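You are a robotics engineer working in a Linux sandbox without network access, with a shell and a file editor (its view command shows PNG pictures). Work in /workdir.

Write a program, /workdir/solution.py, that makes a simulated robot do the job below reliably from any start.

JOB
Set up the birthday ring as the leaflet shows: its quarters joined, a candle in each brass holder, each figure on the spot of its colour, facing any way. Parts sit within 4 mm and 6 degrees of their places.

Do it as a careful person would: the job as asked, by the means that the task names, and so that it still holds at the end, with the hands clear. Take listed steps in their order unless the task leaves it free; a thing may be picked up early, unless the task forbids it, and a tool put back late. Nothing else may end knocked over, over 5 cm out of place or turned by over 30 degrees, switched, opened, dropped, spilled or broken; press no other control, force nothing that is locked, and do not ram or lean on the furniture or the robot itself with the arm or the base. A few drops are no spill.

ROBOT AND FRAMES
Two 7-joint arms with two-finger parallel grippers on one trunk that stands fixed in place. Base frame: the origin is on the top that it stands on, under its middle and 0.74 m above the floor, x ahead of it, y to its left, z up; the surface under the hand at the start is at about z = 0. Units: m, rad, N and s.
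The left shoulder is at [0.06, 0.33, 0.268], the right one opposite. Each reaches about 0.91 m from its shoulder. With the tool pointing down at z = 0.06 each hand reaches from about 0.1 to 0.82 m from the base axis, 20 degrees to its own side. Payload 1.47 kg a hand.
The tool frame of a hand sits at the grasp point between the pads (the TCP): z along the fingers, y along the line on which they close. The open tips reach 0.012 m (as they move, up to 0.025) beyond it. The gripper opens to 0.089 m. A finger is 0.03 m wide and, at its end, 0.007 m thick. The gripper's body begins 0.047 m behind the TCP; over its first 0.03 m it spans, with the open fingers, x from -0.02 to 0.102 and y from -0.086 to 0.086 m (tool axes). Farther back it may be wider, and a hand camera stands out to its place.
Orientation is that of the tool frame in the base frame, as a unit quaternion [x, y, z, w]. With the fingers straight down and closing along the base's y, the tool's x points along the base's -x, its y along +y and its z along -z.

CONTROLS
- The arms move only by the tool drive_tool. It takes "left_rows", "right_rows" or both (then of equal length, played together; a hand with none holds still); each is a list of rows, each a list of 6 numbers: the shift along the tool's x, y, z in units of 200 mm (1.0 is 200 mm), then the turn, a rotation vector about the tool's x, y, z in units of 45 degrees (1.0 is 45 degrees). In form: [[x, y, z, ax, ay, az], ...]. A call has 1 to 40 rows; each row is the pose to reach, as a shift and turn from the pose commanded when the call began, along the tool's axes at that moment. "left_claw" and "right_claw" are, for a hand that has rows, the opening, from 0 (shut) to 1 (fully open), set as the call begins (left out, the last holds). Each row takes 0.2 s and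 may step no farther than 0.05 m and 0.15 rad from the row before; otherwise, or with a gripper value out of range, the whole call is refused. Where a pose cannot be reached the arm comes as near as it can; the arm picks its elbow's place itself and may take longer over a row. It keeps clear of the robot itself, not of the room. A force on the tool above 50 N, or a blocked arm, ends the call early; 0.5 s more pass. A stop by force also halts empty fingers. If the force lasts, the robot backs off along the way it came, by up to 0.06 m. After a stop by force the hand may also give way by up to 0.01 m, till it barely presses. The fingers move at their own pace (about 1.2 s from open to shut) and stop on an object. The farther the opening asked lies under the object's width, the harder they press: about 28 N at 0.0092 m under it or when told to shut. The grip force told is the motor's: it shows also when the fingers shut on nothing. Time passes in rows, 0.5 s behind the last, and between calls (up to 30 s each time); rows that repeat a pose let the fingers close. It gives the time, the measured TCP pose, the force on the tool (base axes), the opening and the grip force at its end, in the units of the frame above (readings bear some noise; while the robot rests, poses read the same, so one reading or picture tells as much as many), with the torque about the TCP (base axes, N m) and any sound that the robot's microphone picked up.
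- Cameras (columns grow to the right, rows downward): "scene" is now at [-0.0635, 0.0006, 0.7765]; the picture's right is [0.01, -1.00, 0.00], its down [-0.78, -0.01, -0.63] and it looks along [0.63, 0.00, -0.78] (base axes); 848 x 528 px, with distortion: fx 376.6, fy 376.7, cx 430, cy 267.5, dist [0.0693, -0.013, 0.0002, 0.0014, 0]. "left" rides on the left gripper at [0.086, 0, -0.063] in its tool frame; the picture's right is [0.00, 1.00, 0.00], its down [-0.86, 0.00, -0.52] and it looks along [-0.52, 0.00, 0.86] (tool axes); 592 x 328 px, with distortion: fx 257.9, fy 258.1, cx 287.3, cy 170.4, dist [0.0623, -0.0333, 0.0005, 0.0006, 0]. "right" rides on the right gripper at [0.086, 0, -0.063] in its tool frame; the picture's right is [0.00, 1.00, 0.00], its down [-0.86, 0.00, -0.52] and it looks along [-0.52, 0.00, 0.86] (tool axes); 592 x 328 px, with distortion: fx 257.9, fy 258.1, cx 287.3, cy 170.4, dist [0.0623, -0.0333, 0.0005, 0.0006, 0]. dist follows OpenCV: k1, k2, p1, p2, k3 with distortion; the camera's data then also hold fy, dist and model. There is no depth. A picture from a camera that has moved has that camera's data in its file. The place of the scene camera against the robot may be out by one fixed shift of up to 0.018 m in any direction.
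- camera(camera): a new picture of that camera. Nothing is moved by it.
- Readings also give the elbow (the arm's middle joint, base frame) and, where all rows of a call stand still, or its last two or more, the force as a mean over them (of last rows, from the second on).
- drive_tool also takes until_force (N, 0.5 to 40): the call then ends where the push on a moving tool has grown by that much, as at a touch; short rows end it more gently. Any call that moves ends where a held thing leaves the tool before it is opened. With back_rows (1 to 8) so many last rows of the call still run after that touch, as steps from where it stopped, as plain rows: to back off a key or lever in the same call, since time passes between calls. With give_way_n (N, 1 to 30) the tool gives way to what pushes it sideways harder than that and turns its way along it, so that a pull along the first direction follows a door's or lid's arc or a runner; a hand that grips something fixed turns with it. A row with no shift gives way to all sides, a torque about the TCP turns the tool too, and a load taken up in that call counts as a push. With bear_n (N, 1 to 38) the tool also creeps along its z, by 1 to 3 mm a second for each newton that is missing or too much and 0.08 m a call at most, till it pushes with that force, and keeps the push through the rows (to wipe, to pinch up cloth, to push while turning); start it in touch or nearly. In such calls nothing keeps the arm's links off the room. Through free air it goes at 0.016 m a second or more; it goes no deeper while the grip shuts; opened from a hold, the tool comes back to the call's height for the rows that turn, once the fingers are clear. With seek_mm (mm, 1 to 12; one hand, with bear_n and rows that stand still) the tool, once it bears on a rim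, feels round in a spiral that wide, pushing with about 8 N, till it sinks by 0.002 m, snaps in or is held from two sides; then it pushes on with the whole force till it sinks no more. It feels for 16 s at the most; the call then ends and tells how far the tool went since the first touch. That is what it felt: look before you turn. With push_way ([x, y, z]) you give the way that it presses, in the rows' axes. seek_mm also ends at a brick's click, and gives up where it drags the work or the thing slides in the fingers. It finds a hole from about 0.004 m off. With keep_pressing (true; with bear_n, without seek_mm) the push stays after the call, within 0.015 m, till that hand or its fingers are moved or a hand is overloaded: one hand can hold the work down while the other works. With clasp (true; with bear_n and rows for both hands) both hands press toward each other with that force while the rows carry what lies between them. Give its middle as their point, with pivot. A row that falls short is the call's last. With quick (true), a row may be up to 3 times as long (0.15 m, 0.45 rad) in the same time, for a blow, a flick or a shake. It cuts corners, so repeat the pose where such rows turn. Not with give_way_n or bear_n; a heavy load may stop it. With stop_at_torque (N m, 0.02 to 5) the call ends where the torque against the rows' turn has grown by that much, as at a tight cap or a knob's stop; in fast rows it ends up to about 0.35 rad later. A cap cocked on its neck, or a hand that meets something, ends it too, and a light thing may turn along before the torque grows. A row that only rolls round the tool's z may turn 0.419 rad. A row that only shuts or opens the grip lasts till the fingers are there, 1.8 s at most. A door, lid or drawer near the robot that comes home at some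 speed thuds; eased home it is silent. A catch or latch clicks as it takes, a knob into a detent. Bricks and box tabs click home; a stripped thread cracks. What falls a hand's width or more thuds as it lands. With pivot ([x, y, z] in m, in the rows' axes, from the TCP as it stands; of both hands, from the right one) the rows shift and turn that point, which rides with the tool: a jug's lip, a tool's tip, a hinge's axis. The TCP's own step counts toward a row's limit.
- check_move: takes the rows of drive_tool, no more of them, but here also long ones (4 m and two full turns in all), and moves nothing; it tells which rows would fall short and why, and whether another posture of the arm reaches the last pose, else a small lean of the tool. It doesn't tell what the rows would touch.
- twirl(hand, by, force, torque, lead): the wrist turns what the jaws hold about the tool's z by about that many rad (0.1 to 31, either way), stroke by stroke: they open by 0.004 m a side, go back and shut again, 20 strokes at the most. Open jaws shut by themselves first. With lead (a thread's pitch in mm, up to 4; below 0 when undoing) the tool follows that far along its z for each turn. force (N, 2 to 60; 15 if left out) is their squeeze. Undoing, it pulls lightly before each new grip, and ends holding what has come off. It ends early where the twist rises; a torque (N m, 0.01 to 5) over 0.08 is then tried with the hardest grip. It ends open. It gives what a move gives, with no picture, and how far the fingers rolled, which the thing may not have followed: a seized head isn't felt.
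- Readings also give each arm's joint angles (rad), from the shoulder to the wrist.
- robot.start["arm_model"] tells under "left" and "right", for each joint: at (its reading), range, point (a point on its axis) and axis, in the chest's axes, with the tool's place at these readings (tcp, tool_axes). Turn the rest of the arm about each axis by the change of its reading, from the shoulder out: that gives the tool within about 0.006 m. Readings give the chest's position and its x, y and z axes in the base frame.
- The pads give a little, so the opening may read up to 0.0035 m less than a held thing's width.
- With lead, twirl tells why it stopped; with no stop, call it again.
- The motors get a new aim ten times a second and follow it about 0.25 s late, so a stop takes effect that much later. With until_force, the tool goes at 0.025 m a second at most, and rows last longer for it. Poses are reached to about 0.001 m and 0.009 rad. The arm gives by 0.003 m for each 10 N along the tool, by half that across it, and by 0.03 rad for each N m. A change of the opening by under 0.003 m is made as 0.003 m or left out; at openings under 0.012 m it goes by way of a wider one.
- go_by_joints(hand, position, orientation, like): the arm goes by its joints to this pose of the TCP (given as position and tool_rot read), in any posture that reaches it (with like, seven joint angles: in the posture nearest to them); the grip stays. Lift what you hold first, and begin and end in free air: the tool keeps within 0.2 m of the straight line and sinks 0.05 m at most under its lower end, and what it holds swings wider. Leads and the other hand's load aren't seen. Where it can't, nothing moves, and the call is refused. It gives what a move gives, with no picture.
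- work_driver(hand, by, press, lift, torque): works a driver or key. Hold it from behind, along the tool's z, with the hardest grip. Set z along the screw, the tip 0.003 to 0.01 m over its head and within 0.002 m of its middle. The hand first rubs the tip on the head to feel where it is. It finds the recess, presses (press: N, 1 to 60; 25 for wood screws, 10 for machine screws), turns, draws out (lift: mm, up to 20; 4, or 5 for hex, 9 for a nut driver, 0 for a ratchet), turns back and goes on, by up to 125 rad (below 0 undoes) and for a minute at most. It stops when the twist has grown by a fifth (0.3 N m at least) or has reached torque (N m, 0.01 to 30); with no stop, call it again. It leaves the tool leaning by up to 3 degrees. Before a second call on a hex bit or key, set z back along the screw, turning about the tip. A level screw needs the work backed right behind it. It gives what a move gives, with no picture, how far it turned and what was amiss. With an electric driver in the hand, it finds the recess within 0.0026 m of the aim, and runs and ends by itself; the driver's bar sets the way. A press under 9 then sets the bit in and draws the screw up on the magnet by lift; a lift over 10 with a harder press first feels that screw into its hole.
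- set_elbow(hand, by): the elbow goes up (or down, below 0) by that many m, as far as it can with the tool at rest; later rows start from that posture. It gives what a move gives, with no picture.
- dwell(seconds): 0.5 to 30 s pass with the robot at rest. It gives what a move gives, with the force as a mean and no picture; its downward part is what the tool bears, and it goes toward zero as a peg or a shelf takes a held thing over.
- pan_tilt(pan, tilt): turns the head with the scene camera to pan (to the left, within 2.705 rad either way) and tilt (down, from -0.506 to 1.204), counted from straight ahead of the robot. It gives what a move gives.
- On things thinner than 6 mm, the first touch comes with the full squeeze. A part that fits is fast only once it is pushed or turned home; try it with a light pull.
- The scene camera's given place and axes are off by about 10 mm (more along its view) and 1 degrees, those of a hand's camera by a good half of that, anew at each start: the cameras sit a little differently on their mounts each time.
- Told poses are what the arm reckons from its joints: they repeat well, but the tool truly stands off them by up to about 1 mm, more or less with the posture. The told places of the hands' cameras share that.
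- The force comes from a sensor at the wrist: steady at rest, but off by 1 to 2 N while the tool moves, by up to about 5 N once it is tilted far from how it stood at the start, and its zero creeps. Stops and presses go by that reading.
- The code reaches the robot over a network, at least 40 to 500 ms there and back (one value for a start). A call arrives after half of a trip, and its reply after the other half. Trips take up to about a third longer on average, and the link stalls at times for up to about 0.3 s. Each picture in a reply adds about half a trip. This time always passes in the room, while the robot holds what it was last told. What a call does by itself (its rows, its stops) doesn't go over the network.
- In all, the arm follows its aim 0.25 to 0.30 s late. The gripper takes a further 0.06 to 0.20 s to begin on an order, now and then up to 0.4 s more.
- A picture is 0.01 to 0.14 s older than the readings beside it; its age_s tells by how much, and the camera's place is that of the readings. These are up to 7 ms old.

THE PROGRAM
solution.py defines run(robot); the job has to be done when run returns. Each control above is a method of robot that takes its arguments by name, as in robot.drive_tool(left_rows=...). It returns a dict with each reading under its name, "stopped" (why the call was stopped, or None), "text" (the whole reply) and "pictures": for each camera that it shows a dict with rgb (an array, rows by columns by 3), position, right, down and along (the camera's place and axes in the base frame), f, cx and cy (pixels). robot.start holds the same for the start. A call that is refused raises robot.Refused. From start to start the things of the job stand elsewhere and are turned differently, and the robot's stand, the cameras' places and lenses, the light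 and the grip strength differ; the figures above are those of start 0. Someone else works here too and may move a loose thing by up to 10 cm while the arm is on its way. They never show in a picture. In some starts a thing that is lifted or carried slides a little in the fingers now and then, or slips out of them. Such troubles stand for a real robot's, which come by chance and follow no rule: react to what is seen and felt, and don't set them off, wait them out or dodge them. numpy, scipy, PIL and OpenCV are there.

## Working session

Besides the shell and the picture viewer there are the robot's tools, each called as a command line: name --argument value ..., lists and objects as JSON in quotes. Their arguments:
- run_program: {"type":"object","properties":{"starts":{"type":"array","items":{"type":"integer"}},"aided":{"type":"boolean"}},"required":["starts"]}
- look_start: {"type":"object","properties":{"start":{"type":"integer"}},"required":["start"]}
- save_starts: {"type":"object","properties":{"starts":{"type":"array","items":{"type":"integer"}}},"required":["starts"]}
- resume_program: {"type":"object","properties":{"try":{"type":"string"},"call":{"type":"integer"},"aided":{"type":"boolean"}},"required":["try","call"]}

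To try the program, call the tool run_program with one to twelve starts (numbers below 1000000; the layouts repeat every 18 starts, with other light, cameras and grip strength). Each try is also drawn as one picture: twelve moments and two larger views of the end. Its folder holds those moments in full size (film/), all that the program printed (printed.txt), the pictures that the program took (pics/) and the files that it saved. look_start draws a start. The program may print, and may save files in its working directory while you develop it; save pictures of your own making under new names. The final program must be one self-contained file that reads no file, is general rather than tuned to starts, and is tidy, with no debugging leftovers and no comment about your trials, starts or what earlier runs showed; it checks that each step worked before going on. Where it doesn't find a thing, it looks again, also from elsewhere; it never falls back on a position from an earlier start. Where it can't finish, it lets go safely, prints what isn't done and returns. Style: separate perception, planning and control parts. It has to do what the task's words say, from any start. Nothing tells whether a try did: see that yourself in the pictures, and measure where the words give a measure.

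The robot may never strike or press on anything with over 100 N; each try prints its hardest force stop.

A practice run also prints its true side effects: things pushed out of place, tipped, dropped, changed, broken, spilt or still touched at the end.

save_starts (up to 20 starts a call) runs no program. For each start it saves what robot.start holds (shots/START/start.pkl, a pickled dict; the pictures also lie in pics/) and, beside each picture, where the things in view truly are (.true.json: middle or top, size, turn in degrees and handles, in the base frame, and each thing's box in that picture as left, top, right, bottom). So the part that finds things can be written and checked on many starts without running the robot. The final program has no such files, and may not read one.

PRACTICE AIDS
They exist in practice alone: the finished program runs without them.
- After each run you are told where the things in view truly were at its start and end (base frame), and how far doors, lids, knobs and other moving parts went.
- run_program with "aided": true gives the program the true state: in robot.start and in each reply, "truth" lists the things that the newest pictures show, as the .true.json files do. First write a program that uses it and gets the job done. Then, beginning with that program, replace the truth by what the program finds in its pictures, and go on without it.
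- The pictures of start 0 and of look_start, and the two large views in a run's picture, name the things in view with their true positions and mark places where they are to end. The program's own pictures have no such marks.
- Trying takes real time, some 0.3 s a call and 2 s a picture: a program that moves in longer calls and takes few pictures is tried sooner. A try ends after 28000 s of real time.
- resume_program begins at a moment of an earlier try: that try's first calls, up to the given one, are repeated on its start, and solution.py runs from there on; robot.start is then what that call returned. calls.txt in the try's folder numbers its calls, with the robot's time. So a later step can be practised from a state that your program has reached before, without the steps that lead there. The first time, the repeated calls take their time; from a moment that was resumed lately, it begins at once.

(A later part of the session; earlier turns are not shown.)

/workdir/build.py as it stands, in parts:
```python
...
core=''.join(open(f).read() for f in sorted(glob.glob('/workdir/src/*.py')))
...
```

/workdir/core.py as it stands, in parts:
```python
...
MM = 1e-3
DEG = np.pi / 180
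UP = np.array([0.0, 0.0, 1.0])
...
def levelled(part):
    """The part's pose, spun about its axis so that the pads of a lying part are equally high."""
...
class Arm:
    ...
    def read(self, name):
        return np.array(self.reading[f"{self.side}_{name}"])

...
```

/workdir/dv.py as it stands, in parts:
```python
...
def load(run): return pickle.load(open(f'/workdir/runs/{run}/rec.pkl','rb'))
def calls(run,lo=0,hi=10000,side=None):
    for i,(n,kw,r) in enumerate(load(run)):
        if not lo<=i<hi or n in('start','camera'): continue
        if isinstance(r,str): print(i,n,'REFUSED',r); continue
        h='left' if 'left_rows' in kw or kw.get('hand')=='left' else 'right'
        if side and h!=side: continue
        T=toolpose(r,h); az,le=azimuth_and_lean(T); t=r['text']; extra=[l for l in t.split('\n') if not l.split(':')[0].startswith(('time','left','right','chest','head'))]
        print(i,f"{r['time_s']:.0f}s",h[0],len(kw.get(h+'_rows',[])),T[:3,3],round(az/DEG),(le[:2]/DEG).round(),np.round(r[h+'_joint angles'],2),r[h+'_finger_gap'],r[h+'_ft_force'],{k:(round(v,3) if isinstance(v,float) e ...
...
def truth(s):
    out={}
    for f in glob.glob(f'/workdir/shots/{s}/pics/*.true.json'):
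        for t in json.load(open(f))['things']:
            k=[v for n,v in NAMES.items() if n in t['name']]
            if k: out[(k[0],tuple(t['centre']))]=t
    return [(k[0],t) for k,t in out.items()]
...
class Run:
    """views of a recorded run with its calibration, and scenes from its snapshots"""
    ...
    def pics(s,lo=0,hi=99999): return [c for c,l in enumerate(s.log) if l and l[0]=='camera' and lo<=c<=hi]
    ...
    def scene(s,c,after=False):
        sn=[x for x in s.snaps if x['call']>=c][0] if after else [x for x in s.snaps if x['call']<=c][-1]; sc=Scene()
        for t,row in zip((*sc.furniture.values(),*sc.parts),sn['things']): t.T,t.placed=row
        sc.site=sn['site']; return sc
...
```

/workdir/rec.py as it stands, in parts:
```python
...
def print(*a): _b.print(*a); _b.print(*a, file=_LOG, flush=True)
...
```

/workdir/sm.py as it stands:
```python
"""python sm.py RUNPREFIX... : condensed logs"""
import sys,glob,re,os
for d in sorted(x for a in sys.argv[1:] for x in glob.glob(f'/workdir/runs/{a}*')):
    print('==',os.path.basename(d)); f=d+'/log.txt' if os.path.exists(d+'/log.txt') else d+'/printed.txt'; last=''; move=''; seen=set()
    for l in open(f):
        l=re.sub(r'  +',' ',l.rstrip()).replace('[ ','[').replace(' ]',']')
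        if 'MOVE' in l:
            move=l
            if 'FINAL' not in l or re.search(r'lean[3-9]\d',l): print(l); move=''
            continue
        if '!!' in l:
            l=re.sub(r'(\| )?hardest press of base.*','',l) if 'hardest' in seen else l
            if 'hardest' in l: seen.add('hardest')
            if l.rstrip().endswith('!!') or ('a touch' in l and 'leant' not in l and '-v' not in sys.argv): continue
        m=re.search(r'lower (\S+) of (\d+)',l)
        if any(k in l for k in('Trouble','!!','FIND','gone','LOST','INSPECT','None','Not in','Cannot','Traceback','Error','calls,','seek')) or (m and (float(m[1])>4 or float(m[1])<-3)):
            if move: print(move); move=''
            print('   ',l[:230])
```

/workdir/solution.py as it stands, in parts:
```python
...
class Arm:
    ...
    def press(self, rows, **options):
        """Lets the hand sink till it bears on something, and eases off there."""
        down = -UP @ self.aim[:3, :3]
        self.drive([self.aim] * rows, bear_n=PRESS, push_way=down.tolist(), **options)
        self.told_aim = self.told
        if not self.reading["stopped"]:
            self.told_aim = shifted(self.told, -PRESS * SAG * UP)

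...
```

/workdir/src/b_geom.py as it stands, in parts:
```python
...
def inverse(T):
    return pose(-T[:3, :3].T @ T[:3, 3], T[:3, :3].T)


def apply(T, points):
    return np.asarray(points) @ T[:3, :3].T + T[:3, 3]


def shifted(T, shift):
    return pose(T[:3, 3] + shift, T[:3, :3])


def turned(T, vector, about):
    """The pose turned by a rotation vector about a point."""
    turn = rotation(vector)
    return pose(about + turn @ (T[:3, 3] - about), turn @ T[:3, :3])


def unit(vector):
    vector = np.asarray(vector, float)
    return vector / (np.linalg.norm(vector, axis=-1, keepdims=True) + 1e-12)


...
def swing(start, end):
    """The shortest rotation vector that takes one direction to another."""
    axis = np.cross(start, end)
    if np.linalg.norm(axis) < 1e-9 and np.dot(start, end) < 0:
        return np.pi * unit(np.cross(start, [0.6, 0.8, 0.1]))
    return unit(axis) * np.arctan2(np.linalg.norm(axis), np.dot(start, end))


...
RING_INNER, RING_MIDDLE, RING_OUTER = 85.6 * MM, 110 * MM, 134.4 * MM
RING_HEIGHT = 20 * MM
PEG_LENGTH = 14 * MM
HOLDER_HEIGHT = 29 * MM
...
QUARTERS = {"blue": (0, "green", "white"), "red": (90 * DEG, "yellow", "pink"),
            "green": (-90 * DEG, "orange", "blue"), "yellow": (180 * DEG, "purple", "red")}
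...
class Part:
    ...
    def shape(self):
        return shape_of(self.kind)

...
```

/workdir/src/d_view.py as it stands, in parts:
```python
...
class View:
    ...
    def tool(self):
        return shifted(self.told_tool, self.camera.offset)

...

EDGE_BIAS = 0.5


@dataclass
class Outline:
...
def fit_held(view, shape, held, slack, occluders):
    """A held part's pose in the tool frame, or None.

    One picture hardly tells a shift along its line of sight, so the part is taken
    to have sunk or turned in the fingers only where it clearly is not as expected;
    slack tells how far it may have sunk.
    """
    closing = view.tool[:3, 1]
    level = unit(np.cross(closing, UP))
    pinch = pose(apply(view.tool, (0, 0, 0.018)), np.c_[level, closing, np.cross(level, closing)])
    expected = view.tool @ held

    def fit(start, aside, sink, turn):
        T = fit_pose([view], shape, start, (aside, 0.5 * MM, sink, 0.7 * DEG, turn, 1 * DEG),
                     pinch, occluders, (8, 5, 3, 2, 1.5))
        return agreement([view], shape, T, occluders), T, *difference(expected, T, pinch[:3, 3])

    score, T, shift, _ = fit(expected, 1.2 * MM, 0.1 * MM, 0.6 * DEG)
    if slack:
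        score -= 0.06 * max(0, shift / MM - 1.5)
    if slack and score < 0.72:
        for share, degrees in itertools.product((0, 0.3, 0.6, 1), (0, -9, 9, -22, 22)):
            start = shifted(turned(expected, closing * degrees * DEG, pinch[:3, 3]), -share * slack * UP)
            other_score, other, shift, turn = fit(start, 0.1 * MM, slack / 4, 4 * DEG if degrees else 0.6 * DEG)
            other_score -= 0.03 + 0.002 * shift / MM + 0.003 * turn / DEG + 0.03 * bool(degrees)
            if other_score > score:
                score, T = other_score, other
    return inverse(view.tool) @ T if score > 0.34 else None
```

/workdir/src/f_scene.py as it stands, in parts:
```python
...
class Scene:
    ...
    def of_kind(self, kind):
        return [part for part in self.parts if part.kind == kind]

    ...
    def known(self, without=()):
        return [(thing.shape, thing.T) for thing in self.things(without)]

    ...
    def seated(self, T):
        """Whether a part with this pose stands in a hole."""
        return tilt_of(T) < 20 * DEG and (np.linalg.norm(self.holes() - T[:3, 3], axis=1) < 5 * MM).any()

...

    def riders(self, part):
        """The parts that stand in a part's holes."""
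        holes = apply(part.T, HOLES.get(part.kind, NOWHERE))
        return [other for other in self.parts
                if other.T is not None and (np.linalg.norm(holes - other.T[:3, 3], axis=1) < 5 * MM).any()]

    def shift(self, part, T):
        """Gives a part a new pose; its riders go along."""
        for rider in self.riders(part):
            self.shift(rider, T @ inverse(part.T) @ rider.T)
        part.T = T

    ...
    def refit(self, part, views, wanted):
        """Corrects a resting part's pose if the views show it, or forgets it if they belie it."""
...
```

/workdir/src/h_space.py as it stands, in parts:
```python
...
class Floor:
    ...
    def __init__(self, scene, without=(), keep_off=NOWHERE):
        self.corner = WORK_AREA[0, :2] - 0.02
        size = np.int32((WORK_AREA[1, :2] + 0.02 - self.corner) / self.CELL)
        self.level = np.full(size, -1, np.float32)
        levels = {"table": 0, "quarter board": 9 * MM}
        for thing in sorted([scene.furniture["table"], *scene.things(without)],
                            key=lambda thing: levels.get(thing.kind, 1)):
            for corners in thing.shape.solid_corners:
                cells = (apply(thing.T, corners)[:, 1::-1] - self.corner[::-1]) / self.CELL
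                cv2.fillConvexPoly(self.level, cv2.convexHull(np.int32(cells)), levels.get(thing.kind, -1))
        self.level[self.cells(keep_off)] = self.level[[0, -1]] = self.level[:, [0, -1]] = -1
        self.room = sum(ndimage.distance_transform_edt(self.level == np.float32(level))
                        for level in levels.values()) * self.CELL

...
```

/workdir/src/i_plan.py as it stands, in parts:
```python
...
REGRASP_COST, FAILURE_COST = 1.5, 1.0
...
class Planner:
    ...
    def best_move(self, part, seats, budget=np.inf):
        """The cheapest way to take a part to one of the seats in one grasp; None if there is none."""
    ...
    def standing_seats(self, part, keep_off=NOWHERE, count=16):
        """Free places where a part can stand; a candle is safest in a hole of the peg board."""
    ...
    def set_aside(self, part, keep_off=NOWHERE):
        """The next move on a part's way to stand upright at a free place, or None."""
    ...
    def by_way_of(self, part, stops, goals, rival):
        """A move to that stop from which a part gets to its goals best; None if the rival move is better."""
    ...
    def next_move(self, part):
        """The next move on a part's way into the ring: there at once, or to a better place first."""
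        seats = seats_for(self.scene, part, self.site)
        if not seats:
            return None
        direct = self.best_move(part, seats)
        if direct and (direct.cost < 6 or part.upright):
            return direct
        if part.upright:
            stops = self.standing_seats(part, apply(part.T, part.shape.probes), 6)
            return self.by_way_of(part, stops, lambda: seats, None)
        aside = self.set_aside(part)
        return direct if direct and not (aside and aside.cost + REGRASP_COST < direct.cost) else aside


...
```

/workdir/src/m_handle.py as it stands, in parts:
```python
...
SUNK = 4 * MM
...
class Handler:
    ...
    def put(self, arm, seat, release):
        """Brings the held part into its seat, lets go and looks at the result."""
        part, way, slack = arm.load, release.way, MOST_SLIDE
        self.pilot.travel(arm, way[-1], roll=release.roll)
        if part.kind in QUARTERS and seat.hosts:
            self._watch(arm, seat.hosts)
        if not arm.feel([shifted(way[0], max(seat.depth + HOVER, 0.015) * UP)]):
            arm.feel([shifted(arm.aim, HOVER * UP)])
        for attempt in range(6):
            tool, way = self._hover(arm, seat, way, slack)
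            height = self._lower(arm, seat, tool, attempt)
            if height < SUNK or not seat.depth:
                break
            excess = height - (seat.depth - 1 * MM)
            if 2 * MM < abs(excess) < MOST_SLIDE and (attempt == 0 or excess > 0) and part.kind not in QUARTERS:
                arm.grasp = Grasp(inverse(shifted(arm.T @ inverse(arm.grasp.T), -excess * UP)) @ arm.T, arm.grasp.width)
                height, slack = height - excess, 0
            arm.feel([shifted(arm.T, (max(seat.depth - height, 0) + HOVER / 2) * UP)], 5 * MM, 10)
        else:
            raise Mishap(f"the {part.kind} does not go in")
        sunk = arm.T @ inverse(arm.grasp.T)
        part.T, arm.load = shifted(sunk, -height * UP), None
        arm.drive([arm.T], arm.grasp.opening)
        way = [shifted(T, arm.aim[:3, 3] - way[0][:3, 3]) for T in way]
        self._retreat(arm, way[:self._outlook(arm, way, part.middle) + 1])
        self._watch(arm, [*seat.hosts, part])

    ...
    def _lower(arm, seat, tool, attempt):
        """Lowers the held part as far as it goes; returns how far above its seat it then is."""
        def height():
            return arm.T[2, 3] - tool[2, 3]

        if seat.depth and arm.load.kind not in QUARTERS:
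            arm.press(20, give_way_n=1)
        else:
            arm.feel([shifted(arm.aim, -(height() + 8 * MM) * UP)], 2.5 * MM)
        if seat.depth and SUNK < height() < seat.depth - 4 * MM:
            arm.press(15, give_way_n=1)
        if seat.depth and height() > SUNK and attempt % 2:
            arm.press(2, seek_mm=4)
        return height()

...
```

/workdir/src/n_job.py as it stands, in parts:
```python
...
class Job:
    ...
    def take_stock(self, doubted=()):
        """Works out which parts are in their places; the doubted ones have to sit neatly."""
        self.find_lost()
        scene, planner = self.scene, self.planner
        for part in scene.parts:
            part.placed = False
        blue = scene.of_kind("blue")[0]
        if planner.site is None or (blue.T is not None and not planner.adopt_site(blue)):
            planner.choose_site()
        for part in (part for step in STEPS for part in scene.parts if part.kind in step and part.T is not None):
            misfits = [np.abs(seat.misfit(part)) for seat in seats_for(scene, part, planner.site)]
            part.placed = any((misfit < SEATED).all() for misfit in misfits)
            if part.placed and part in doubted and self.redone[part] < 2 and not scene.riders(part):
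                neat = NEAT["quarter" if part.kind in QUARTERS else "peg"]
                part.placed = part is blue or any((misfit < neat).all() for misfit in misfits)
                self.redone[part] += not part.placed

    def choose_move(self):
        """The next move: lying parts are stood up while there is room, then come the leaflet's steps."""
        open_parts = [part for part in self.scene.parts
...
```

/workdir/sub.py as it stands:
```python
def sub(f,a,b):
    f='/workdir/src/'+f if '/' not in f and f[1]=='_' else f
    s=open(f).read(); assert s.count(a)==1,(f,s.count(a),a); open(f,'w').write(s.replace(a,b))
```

```bash
cd /workdir && python sm.py 013_start28 | cut -c1-200 | head -90; python -c "
from dv import *
print([(k,t['centre'],t.get('size')) for k,t in truth(5) if k=='candle'])"
```

```text
== 013_start28
    [56] FIND 17 views 84s leaflet:0.69
[56] MOVE holder r c5.2 (g0.6 p0.1 r0.1) w21 [0.678 0.119 0.03] az87 lean48 -> [0.61 -0.063 0.031] az120 lean40 tilt0 t=92
    [63] !! the right upper arm leant on something, up to 52 N | hardest press of base, trunk or arm so far: 52 N | stops so far: 1 | stopped in row 3 (right hand): the arm was blocked (upper arm on s
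    [64] !! the right upper arm leant on something, up to 14 N 
    Trouble: the fingers met something beside the holder.
[74] MOVE holder r c4.3 (g0.6 p0.1 r0.1) w21 [0.677 0.119 0.03] az86 lean47 -> [0.61 -0.063 0.031] az120 lean40 tilt0 t=164
    [79] !! the right upper arm leant on something, up to 8 N 
    [80] !! the right upper arm leant on something, up to 7 N 
    Trouble: the fingers met something beside the holder.
[89] MOVE holder r c4.5 (g0.6 p0.2 r0.1) w21 [0.678 0.119 0.03] az87 lean48 -> [0.61 -0.063 0.031] az120 lean40 tilt0 t=205
[107] MOVE house r c6.2 (g2.4 p0.2 r0.0) w37 [0.56 0.076 0.028] az55 lean45 -> [0.625 0.081 0.046] az-75 lean50 tilt0 t=250
    [122] !! the right upper arm leant on something, up to 8 N 
    [123] !! the right upper arm leant on something, up to 9 N 
    [124] !! the right upper arm leant on something, up to 13 N 
    [125] !! the right upper arm leant on something, up to 7 N 
    [126] !! the right upper arm leant on something, up to 8 N 
[127] MOVE lighthouse l c1.6 (g0.0 p0.0 r0.0) w12 [0.597 0.317 0.062] az-89 lean0 -> [0.64 0.04 0.056] az-30 lean0 tilt0 t=297
[145] MOVE holder l c9.5 (g1.2 p2.6 r0.0) w21 [0.57 0.438 0.034] az-88 lean34 -> [0.457 0.083 0.036] az-45 lean33 tilt77 t=342
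    Trouble: the fingers met something beside the holder.
[161] MOVE fish l c1.0 (g0.0 p0.0 r0.0) w12 [0.522 0.379 0.062] az-90 lean1 -> [0.38 0.14 0.056] az-30 lean0 tilt0 t=384
[177] MOVE holder l c10.4 (g1.2 p2.5 r0.0) w21 [0.57 0.437 0.033] az-88 lean38 -> [0.54 0.04 0.035] az135 lean43 tilt77 t=428
    Trouble: the fingers met something beside the holder.
[192] MOVE star l c0.9 (g0.0 p0.0 r0.0) w12 [0.522 0.316 0.062] az-90 lean0 -> [0.36 0.32 0.056] az-0 lean0 tilt0 t=467
[209] MOVE holder l c10.8 (g1.2 p0.5 r0.5) w21 [0.571 0.431 0.028] az90 lean55 -> [0.535 0.045 0.031] az-45 lean63 tilt77 t=512
    [223] lower -4.1 of 0 gap 0.02 off (-3.4 0.0)
[226] MOVE holder l c3.4 (g0.0 p0.1 r0.1) w21 [0.549 0.03 0.031] az-45 lean16 -> [0.648 -0.108 0.032] az-45 lean60 tilt0 t=557
    [240] !! the left upper arm leant on something, up to 7 N 
[311] MOVE holder r c0.5 (g0.0 p0.2 r0.2) w21 [0.619 -0.079 0.041] az29 lean0 -> [0.577 -0.006 0.046] az14 lean0 FINAL t=747
    Trouble: the fingers did not close on the holder as they should.
    [328] refit holder LOST
    [328] gone [('holder', array([0.618, -0.079, 0.014]))]
    [328] FIND 4 views 1s holder:0.82@[0.682 -0.059 0.01]/75
[378] MOVE holder r c3.3 (g0.6 p0.1 r0.1) w21 [0.666 -0.065 0.031] az21 lean25 -> [0.466 -0.1 0.043] az90 lean50 FINAL t=909
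    [392] lower 5.9 of 14 gap 0.0197 off (-5.2 0.2)
    Trouble: the holder has shifted too far in the fingers.
[596] MOVE candle l c0.0 (g0.0 p0.0 r0.0) w12 [0.449 0.317 0.071] az5 lean0 -> [0.464 -0.117 0.088] az-55 lean0 FINAL t=1410
    [612] INSPECT
    626 calls, 178 pictures, 2105s real, cpu 108s
[('candle', [0.449, 0.192, 0.05], [0.012, 0.012, 0.09]), ('candle', [0.449, 0.254, 0.05], [0.012, 0.012, 0.09]), ('candle', [0.449, 0.316, 0.05], [0.012, 0.012, 0.09]), ('candle', [0.449, 0.378, 0.05], [0.012, 0.012, 0.09])]
```

```bash
cd /workdir && grep -v "hardest press[^|]*| stops so far: 1$" runs/013_start28/printed.txt | sed 's/  */ /g; s/| hardest.*far: 1//' | awk -F'[][]' '($2>=145&&$2<=160)||($2>=209&&$2<=245)||($2>=311&&$2<=328)||($2>=378&&$2<=412)||/^Trouble/' | cut -c1-200; cat > t24.py <<'EOF'
from dv import *
run='013_start28'; R=Run(run); calls(run,146,153); calls(run,312,321); print(R.pics(145,160),R.pics(311,328),R.pics(378,412))
EOF
python t24.py | cut -c1-230
```

```text
Trouble: the fingers met something beside the holder.
Trouble: the fingers met something beside the holder.
[145] refit lighthouse (0.5 -0.7 0.0)(0.1 -0.2 1.0) 0.79
[145] MOVE holder l c9.5 (g1.2 p2.6 r0.0) w21 [0.57 0.438 0.034] az-88 lean34 -> [0.457 0.083 0.036] az-45 lean33 tilt77 t=342
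[147] elbow -83 -> -42 1.5s (0.5 -0.3 0.3)(0.2 -0.0 0.2)
[148] refit holder (0.2 1.1 -0.1)(-1.4 -0.1 0.8) 0.72
Trouble: the fingers met something beside the holder.
Trouble: the fingers met something beside the holder.
[209] refit star (-1.7 -0.5 0.0)(-0.1 0.3 -0.4) 0.83
[209] MOVE holder l c10.8 (g1.2 p0.5 r0.5) w21 [0.571 0.431 0.028] az90 lean55 -> [0.535 0.045 0.031] az-45 lean63 tilt77 t=512
[212] refit holder (-0.9 -1.4 -0.1)(2.1 0.3 3.4) 0.65
[216] held (-0.2 0.1 -0.2)(-0.1 0.4 0.0) 0.62
[221] held (-2.6 0.2 1.3)(-0.1 3.1 -0.0) 0.81
[223] lower -4.1 of 0 gap 0.02 off (-3.4 0.0)
[226] refit holder (-0.4 -0.8 -0.1)(-0.9 -0.9 -0.1) 0.81
[226] MOVE holder l c3.4 (g0.0 p0.1 r0.1) w21 [0.549 0.03 0.031] az-45 lean16 -> [ 0.648 -0.108 0.032] az-45 lean60 tilt0 t=557
[228] elbow 90 -> 47 1.4s (0.1 0.2 0.0)(0.0 -0.0 0.1)
[229] refit holder (0.7 -0.4 -0.1)(-0.5 -0.4 0.4) 0.83
[233] held (1.3 0.5 -0.3)(-0.2 0.3 0.0) 0.64
[236] elbow 43 -> 43 1.0s (0.0 0.5 0.5)(0.0 0.1 -0.0)
[238] held (-0.1 -0.0 -0.1)(0.3 0.0 -0.1) 0.70
[240] lower 2.7 of 0 gap 0.0205 off (2.9 -0.8)
[243] refit holder (-0.9 0.5 -0.0)(-0.3 0.4 2.6) 0.69
[243] MOVE blue l c0.4 (g0.0 p0.0 r0.0) w50 [ 0.445 -0.068 0.027] az-3 lean0 -> [ 0.575 -0.006 0.027] az90 lean0 FINAL t=593
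[245] refit blue (0.1 0.3 -0.1)(0.0 -0.2 0.0) 0.96
[311] refit red (1.2 -0.6 -0.0)(-0.1 0.1 0.2) 0.91
[311] refit green (-0.1 -0.6 -0.3)(0.1 0.3 0.4) 0.92
[311] refit yellow (-0.1 0.4 0.0)(-0.6 0.3 -0.2) 0.88
[311] misfit (0.2 0.2 0.3)
[311] MOVE holder r c0.5 (g0.0 p0.2 r0.2) w21 [ 0.619 -0.079 0.041] az29 lean0 -> [ 0.577 -0.006 0.046] az14 lean0 FINAL t=747
[313] elbow -84 -> -44 1.4s (-0.2 0.3 -0.1)(-0.0 -0.0 -0.1)
[314] refit holder (-0.8 -0.2 -0.0)(0.1 0.1 -2.4) 0.89
Trouble: the fingers did not close on the holder as they should.
[321] elbow -84 -> -44 1.3s (-0.0 0.2 0.1)(-0.0 -0.0 -0.1)
[328] refit blue (0.4 0.2 0.4)(-0.1 -0.6 0.1) 0.95
[328] refit holder LOST
[328] refit holder (-0.0 0.0 0.1)(-0.9 0.1 -3.7) 0.84
[328] gone [('holder', array([ 0.618, -0.079, 0.014]))]
[328] FIND 4 views 1s holder:0.82@[ 0.682 -0.059 0.01 ]/75
[328] misfit (127.3 -0.5 74.9)
[328] MOVE holder l c2.3 (g0.0 p1.1 r0.3) w21 [0.671 0.255 0.047] az-1 lean0 -> [ 0.577 -0.007 0.048] az-15 lean0 FINAL t=786
[378] refit red (0.0 0.3 -0.3)(-0.1 -0.1 0.1) 0.94
[378] refit holder (-0.3 0.1 -0.0)(0.1 0.0 -0.9) 0.80
[378] misfit (0.2 -0.0 0.0)
[378] MOVE holder r c3.3 (g0.6 p0.1 r0.1) w21 [ 0.666 -0.065 0.031] az21 lean25 -> [ 0.466 -0.1 0.043] az90 lean50 FINAL t=909
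[380] refit holder (-0.1 -0.1 -0.1)(-0.6 1.7 -0.3) 0.86
[384] held (-0.1 -0.4 -0.0)(0.2 0.1 -0.3) 0.61
[387] elbow 73 -> 73 1.0s (-0.0 0.3 0.0)(0.1 -0.1 0.0)
[389] held (-0.1 0.0 0.3)(-0.1 0.3 0.1) 0.63
[389] refit green (0.4 -0.5 -0.7)(0.1 0.1 -0.0) 0.89
[391] press give_way_n (8.6 0.0 -10.9) 0.4deg F(0.0 0.7 5.5)
[392] press give_way_n (0.0 0.0 0.0) 0.0deg F(-0.2 0.4 5.5)
[392] lower 5.9 of 14 gap 0.0197 off (-5.2 0.2)
[394] held (-1.1 0.6 1.4)(-0.0 -0.3 -0.2) 0.46
[394] refit green (-0.9 -0.1 0.1)(-0.1 -0.1 0.0) 0.86
Trouble: the holder has shifted too far in the fingers.
[397] elbow 73 -> 73 1.1s (0.0 -0.1 0.3)(0.1 -0.1 -0.0)
[399] held (5.3 -0.4 4.3)(0.1 0.2 0.1) 0.63
[401] lower 1.0 of 0 gap 0.0197 off (-1.7 1.3)
[404] refit holder (1.3 2.2 -0.2)(-0.1 0.0 3.1) 0.77
146 350s l 15 [0.5703 0.4148 0.1266] -88 [34.  1.] [ 0.59  0.38 -0.59  2.01 -0.5   0.91 -1.17] 0.0308 [-0.2, 0.7, 0.4] {'left_claw': 0.349} hardest press of base, trunk or arm so far: 52 N stops so far: 1
147 352s l 0 [0.5708 0.4145 0.1269] -88 [35.  1.] [ 0.17  0.34 -0.12  1.99 -0.69  1.   -1.05] 0.0308 [0.0, 0.7, 0.5] {'hand': 'left', 'by': 0.1} hardest press of base, trunk or arm so far: 52 N stops so far: 1
149 356s l 3 [0.5699 0.4373 0.0613] -87 [33.  1.] [ 0.12  0.46 -0.15  2.01 -0.72  0.84 -1.  ] 0.0316 [1.9, -0.6, -3.0] {'until_force': 4.0} hardest press of base, trunk or arm so far: 52 N stops so far: 1 stopped in row 3 (left ha
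150 359s l 2 [0.5701 0.4208 0.1277] -87 [33.  2.] [ 0.14  0.34 -0.12  1.98 -0.66  1.   -1.07] 0.0308 [-0.1, 0.6, 0.3] {'until_force': 10} hardest press of base, trunk or arm so far: 52 N stops so far: 1
151 364s l 20 [0.5403 0.2184 0.2207] -18 [ 2. -0.] [ 0.28  0.09 -0.04  1.95 -0.04  1.11 -0.05] 0.0888 [0.2, 0.0, 0.2] {'left_claw': 1.0} hardest press of base, trunk or arm so far: 52 N stops so far: 1
152 369s l 20 [0.5047 0.3297 0.2087] -130 [-0. -0.] [ 0.07 -0.06 -0.06  2.17 -0.    1.03 -2.27] 0.0888 [0.3, 0.2, 0.1] {'left_claw': 1.0} hardest press of base, trunk or arm so far: 52 N stops so far: 1
312 753s r 19 [ 0.6194 -0.0778  0.1361] 29 [-0.  0.] [-0.13  0.71  0.75  1.49 -0.52  1.15  0.22] 0.0305 [0.3, 0.3, -0.5] {'right_claw': 0.349} hardest press of base, trunk or arm so far: 52 N stops so far: 1
313 754s r 0 [ 0.6192 -0.0775  0.136 ] 29 [-0.  0.] [ 0.11  0.61  0.41  1.51 -0.27  1.08  0.08] 0.0305 [-0.3, 0.9, -0.9] {'hand': 'right', 'by': 0.1} hardest press of base, trunk or arm so far: 52 N stops so far: 1
315 759s r 3 [ 0.6185 -0.0786  0.044 ] 27 [-0.  0.] [ 0.13  0.74  0.36  1.58 -0.31  0.88  0.14] 0.0305 [0.2, 0.5, -0.8] {'until_force': 4.0} hardest press of base, trunk or arm so far: 52 N stops so far: 1
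316 761s r 3 [ 0.6188 -0.0792  0.0399] 27 [0. 0.] [ 0.13  0.74  0.36  1.58 -0.31  0.88  0.14] 0.0305 [-0.2, 0.8, -0.9] {'until_force': 4.0} hardest press of base, trunk or arm so far: 52 N stops so far: 1
317 762s r 1 [ 0.6189 -0.0791  0.04  ] 27 [0. 0.] [ 0.13  0.74  0.36  1.58 -0.31  0.88  0.14] 0.0 [0.3, 0.6, -0.9] {'right_claw': 0.0} hardest press of base, trunk or arm so far: 52 N stops so far: 1
318 764s r 1 [ 0.6189 -0.0792  0.04  ] 27 [0. 0.] [ 0.13  0.74  0.36  1.58 -0.31  0.88  0.14] 0.0308 [-0.2, 0.4, -0.8] {'right_claw': 0.349} hardest press of base, trunk or arm so far: 52 N stops so far: 1
319 768s r 3 [ 0.619  -0.0792  0.1366] 27 [0. 0.] [ 0.12  0.6   0.4   1.52 -0.25  1.07  0.1 ] 0.0308 [0.1, 0.2, -0.6] {'until_force': 10} hardest press of base, trunk or arm so far: 52 N stops so far: 1
320 773s r 18 [ 0.6187 -0.0792  0.1488] 144 [-0.  0.] [-0.14  0.69  0.77  1.49 -0.5   1.17 -1.8 ] 0.0888 [-0.1, 0.1, -1.0] {'right_claw': 1.0} hardest press of base, trunk or arm so far: 52 N stops so far: 1
[145, 148, 154, 156, 158] [311, 314, 322, 324, 326, 328] [378, 380, 384, 389, 394, 399, 404, 407, 409, 411]
```

```bash
cd /workdir && cat > /tmp/e5.py <<'EOF'
import sys; sys.path.insert(0,'/workdir')
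from sub import sub
sub('f_scene.py','''    def riders(self, part):''','''    def settle(self, part):
        """Corrects a figure's or a holder's height so that it rests on the level that it is near."""
        if part.kind not in (*QUARTERS, "candle"):
            levels = [RING_HEIGHT - PEG_LENGTH] if self.seated(part.T) else [0, BOARD_HEIGHT, RING_HEIGHT]
            sink = min(apply(part.T, part.shape.corners)[:, 2].min() - np.array(levels), key=abs)
            self.shift(part, shifted(part.T, -sink * (abs(sink) < 2.5 * MM) * UP))

    def riders(self, part):''')
sub('b_geom.py','RING_HEIGHT = 20 * MM\n','RING_HEIGHT, BOARD_HEIGHT = 20 * MM, 9 * MM\n')
sub('h_space.py','"quarter board": 9 * MM}','"quarter board": BOARD_HEIGHT}')
sub('n_job.py','''                self.redone[part] += not part.placed
''','''                self.redone[part] += not part.placed
            if not part.placed:
                scene.settle(part)
''')
sub('d_view.py','fit(expected, 1.2 * MM, 0.1 * MM, 0.6 * DEG)','fit(expected, *HELD_PRIOR, 0.6 * DEG)')
sub('d_view.py','EDGE_BIAS = 0.5\n','EDGE_BIAS = 0.5\nHELD_PRIOR = 1.2 * MM, 0.1 * MM\n')
EOF
python /tmp/e5.py && python build.py rec.py && cat > t27.py <<'EOF'
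from dv import *
import re
PR=[(1.2,0.1,0),(1.2,0.1,1),(0.9,0.4,1),(0.8,0.7,1)]
rows=[]
for run in sys.argv[1:]:
    L=open(f'runs/{run}/printed.txt').read().split('\n')
    low=[(int(m[1]),float(m[2]),int(m[3]),float(m[4]),float(m[5])) for l in L if (m:=re.match(r'\[(\d+)\] +lower (\S+) of (\d+) gap \S+ off \((\S+) (\S+)\)',l))]
    R=Run(run); M=[(int(m[1]),m[2]) for l in L if (m:=re.match(r'\[(\d+)\] MOVE (\w+)',l))]+[(99999,'')]
    H=[int(m[1]) for l in L if (m:=re.match(r'\[(\d+)\] +held',l))]
    for (a,kind),(b,_) in zip(M,M[1:]):
        lo=[l for l in low if a<l[0]<=b]
        if kind in QUARTERS or not lo: continue
        c,h,depth,ox,oy=lo[0]; cs=[x for x in H if a<x<=c]; out=[]
        for pa,ps,snap in PR:
            core.HELD_PRIOR=(pa*MM,ps*MM); sc=R.scene(a); v=R[cs[0]]; p=min(sc.of_kind(kind),key=lambda p:9 if p.T is None else np.linalg.norm(p.middle-v.tool[:3,3]))
            if snap: sc.settle(p)
            sc.refit(p,[R[R.pics(a+1,b)[0]]],True)
            if p.T is None: break
            held=inverse(v.tool)@levelled(p)
            held[1,3]=0
            if p.shape.sidedness and abs(held[1,1])>0.9: held=turned(held,swing(held[:3,1],np.array([0,np.sign(held[1,1]),0])),held[:3,3])
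            for k,x in enumerate(cs):
                r=fit_held(R[x],p.shape,held,0.012*(k>0),sc.known([p])); held=held if r is None else r
            out.append(R[cs[-1]].tool[:3,:3]@held[:3,3]*1000)
        else:
            T=R[cs[-1]].tool; X=unit(T[:3,0]*(1,1,0)); lean=np.degrees(np.arcsin(T[2,0])); ox=(ox-h*T[2,0])/np.sqrt(1-T[2,0]**2)
            r=[(ox+(o-out[0])@X,h+(o-out[0])[2]) for o in out]; rows.append((run,c,kind,depth,lean,r))
        R.cache.clear()
pickle.dump(rows,open(f'v/prior{sys.argv[1]}.pkl','wb'))
EOF
export OMP_NUM_THREADS=1 OPENBLAS_NUM_THREADS=1; time (python t27.py 013_start19 013_start22 013_start23 & python t27.py 013_start24 013_start28 013_start31; wait); python - <<'EOF'
import pickle,glob,numpy as np
np.set_printoptions(precision=1,suppress=True,linewidth=200)
rows=sum((pickle.load(open(f,'rb')) for f in glob.glob('/workdir/v/prior*.pkl')),[])
for g,name in ((lambda r:r[2]=='holder','holder'),(lambda r:r[2]=='candle','candle'),(lambda r:r[2] not in('holder','candle'),'figs')):
    A=np.array([r[5] for r in rows if g(r) and r[3] and abs(r[5][0][1])<4]); print(name,len(A),'x mean',A[:,:,0].mean(0),'sd',A[:,:,0].std(0).round(2).tolist(),'h mean',A[:,:,1].mean(0),'sd',A[:,:,1].std(0).round(2).tolist())
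for r in rows:
    if abs(r[4])>8 or abs(r[5][0][1])>2.2 or abs(r[5][0][0])>1.8: print(r[0][4:],r[1],r[2],r[3],round(r[4]),np.array(r[5]).T.round(1).tolist())
EOF
```

```text
holder 23 x mean [0.5 0.7 0.6 0.4] sd [0.67, 0.69, 0.64, 0.64] h mean [0.7 1.  0.8 0.7] sd [0.6, 0.62, 0.56, 0.55]
candle 25 x mean [0.5 0.5 0.4 0.6] sd [0.53, 0.53, 0.69, 0.67] h mean [0.9 0.9 0.8 1. ] sd [1.15, 1.15, 1.25, 1.25]
figs 48 x mean [-0.1 -0.1 -0.  -0. ] sd [0.81, 0.72, 0.81, 0.9] h mean [1.  0.9 0.9 0.9] sd [0.85, 0.84, 0.89, 0.93]
start24 71 holder 0 60 [[2.8, 2.3, 2.5, 2.7], [1.6, 2.8, 2.3, 1.8]]
start24 89 boat 0 -50 [[-1.2, -1.0, -1.5, -1.4], [1.1, 1.1, 1.2, 1.2]]
start24 179 holder 14 10 [[1.6, 1.7, 1.5, 1.3], [1.6, 1.8, 1.5, 1.3]]
start24 272 tree 14 0 [[1.3, 1.3, 1.4, 1.3], [2.3, 2.4, 2.6, 2.1]]
start28 104 holder 0 -40 [[-0.6, -0.3, 0.1, 0.1], [0.2, 0.2, 0.2, 0.2]]
start28 124 house 0 -50 [[0.0, 0.1, -0.5, -0.6], [0.0, -0.0, 0.2, 0.2]]
start28 223 holder 0 63 [[0.5, 0.5, 0.5, 0.5], [-4.1, -4.1, -4.1, -4.0]]
start28 240 holder 0 60 [[1.1, 0.6, 1.2, 1.5], [2.7, 3.3, 2.5, 1.7]]
start28 358 holder 14 10 [[-0.6, -0.4, -0.7, -1.0], [0.6, 0.9, 0.5, 0.2]]
start28 392 holder 14 -50 [[-1.1, -0.3, 0.6, 0.7], [5.9, 5.8, 5.7, 5.6]]
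start31 205 holder 14 10 [[0.6, 0.8, 0.6, 0.4], [1.1, 1.3, 1.1, 0.8]]
start31 326 boat 14 -20 [[0.3, 0.4, 0.8, 0.8], [0.8, 0.9, 1.1, 1.1]]
start31 343 four 14 0 [[0.1, 0.5, 0.5, 0.4], [2.5, 3.0, 2.9, 2.9]]
start31 388 house 14 -20 [[-1.1, -1.0, -1.0, -1.0], [-0.5, -0.4, -0.4, -0.4]]
start31 448 candle 14 0 [[0.6, 0.6, 0.7, 0.8], [2.9, 2.9, 3.0, 3.2]]
start19 72 boat 0 50 [[1.4, 1.3, 1.3, 1.2], [0.5, 1.1, 1.1, 1.6]]
start19 90 heart 0 -50 [[-1.4, -1.4, -1.4, -0.6], [0.4, 0.4, 0.3, 0.2]]
start19 196 holder 14 9 [[1.0, 1.0, 0.8, 0.6], [1.1, 1.0, 0.8, 0.5]]
start19 291 tree 14 -30 [[-0.9, -1.3, -1.3, -1.7], [2.0, 1.8, 1.8, 1.6]]
start22 452 candle 14 0 [[1.8, 1.8, 1.8, 1.9], [3.1, 3.1, 3.2, 3.3]]
start23 211 holder 14 -21 [[0.5, 3.7, 4.1, 4.3], [11.9, 13.3, 13.4, 13.5]]
start23 404 candle 14 0 [[1.1, 1.1, 1.2, 1.4], [3.8, 3.8, 3.9, 4.2]]
real	1m33.507s
user	2m34.186s
sys	0m0.475s
```

```bash
cd /workdir && cat > /tmp/e6.py <<'EOF'
import sys; sys.path.insert(0,'/workdir')
from sub import sub
sub('d_view.py','fit(expected, *HELD_PRIOR, 0.6 * DEG)','fit(expected, 0.9 * MM, 0.4 * MM, 0.6 * DEG)')
sub('d_view.py','HELD_PRIOR = 1.2 * MM, 0.1 * MM\n','')
sub('m_handle.py','''        if seat.depth and SUNK < height() < seat.depth - 4 * MM:
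            arm.press(15, give_way_n=1)
        if seat.depth and height() > SUNK and attempt % 2:
            arm.press(2, seek_mm=4)
''','''        if seat.depth and height() > seat.depth - 4 * MM and attempt % 2:
            arm.press(2, seek_mm=4)
        if SUNK < height() < seat.depth - 4 * MM:
            arm.press(15, give_way_n=1)
''')
sub('m_handle.py','''            excess = height - (seat.depth - 1 * MM)
            if 2 * MM < abs(excess)''','''            excess = height - seat.depth
            if 1.8 * MM < abs(excess)''')
sub('i_plan.py','''        direct = self.best_move(part, seats)
        if direct and (direct.cost < 6 or part.upright):
            return direct
        if part.upright:
            stops = self.standing_seats(part, apply(part.T, part.shape.probes), 6)
            return self.by_way_of(part, stops, lambda: seats, None)
        aside = self.set_aside(part)
        return direct if direct and not (aside and aside.cost + REGRASP_COST < direct.cost) else aside
''','''        if not part.upright:
            return self.set_aside(part) or self.best_move(part, seats)
        direct = self.best_move(part, seats)
        if direct:
            return direct
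        stops = self.standing_seats(part, apply(part.T, part.shape.probes), 6)
        return self.by_way_of(part, stops, lambda: seats, None)
''')
sub('i_plan.py','''there at once, or to a better place first."""''','''there at once, or first upright or to a better place."""''')
EOF
python /tmp/e6.py && python build.py rec.py && python t_plan.py 1 14 | cut -c1-150; python -m pyflakes solution.py 2>/dev/null | head
```

```text
== start 1 site [0.458 0.014] 45
   boat       l c7.5 (g2.4 p0.7 r0.0) w40 [0.532 0.095 0.029] az-80 lean45 -> [0.623 0.09  0.033] az-30 lean50 tilt0  pick-roll-0.03 19 21 0.9s
   heart      l c7.1 (g2.9 p0.1 r0.0) w38 [0.449 0.093 0.029] az67 lean46 -> [ 0.614 -0.039  0.056] az105 lean50 tilt0  31 20 0.2s
   moves 22   9s
== start 14 site [0.49  0.002] 15
   holder     l c1.6 (g0.6 p0.0 r0.8) w21 [0.726 0.283 0.042] az-7 lean1 -> [0.605 0.025 0.047] az-30 lean0 FINAL  pick-roll0.32 14 10 0.2s
   moves 20   2s
```

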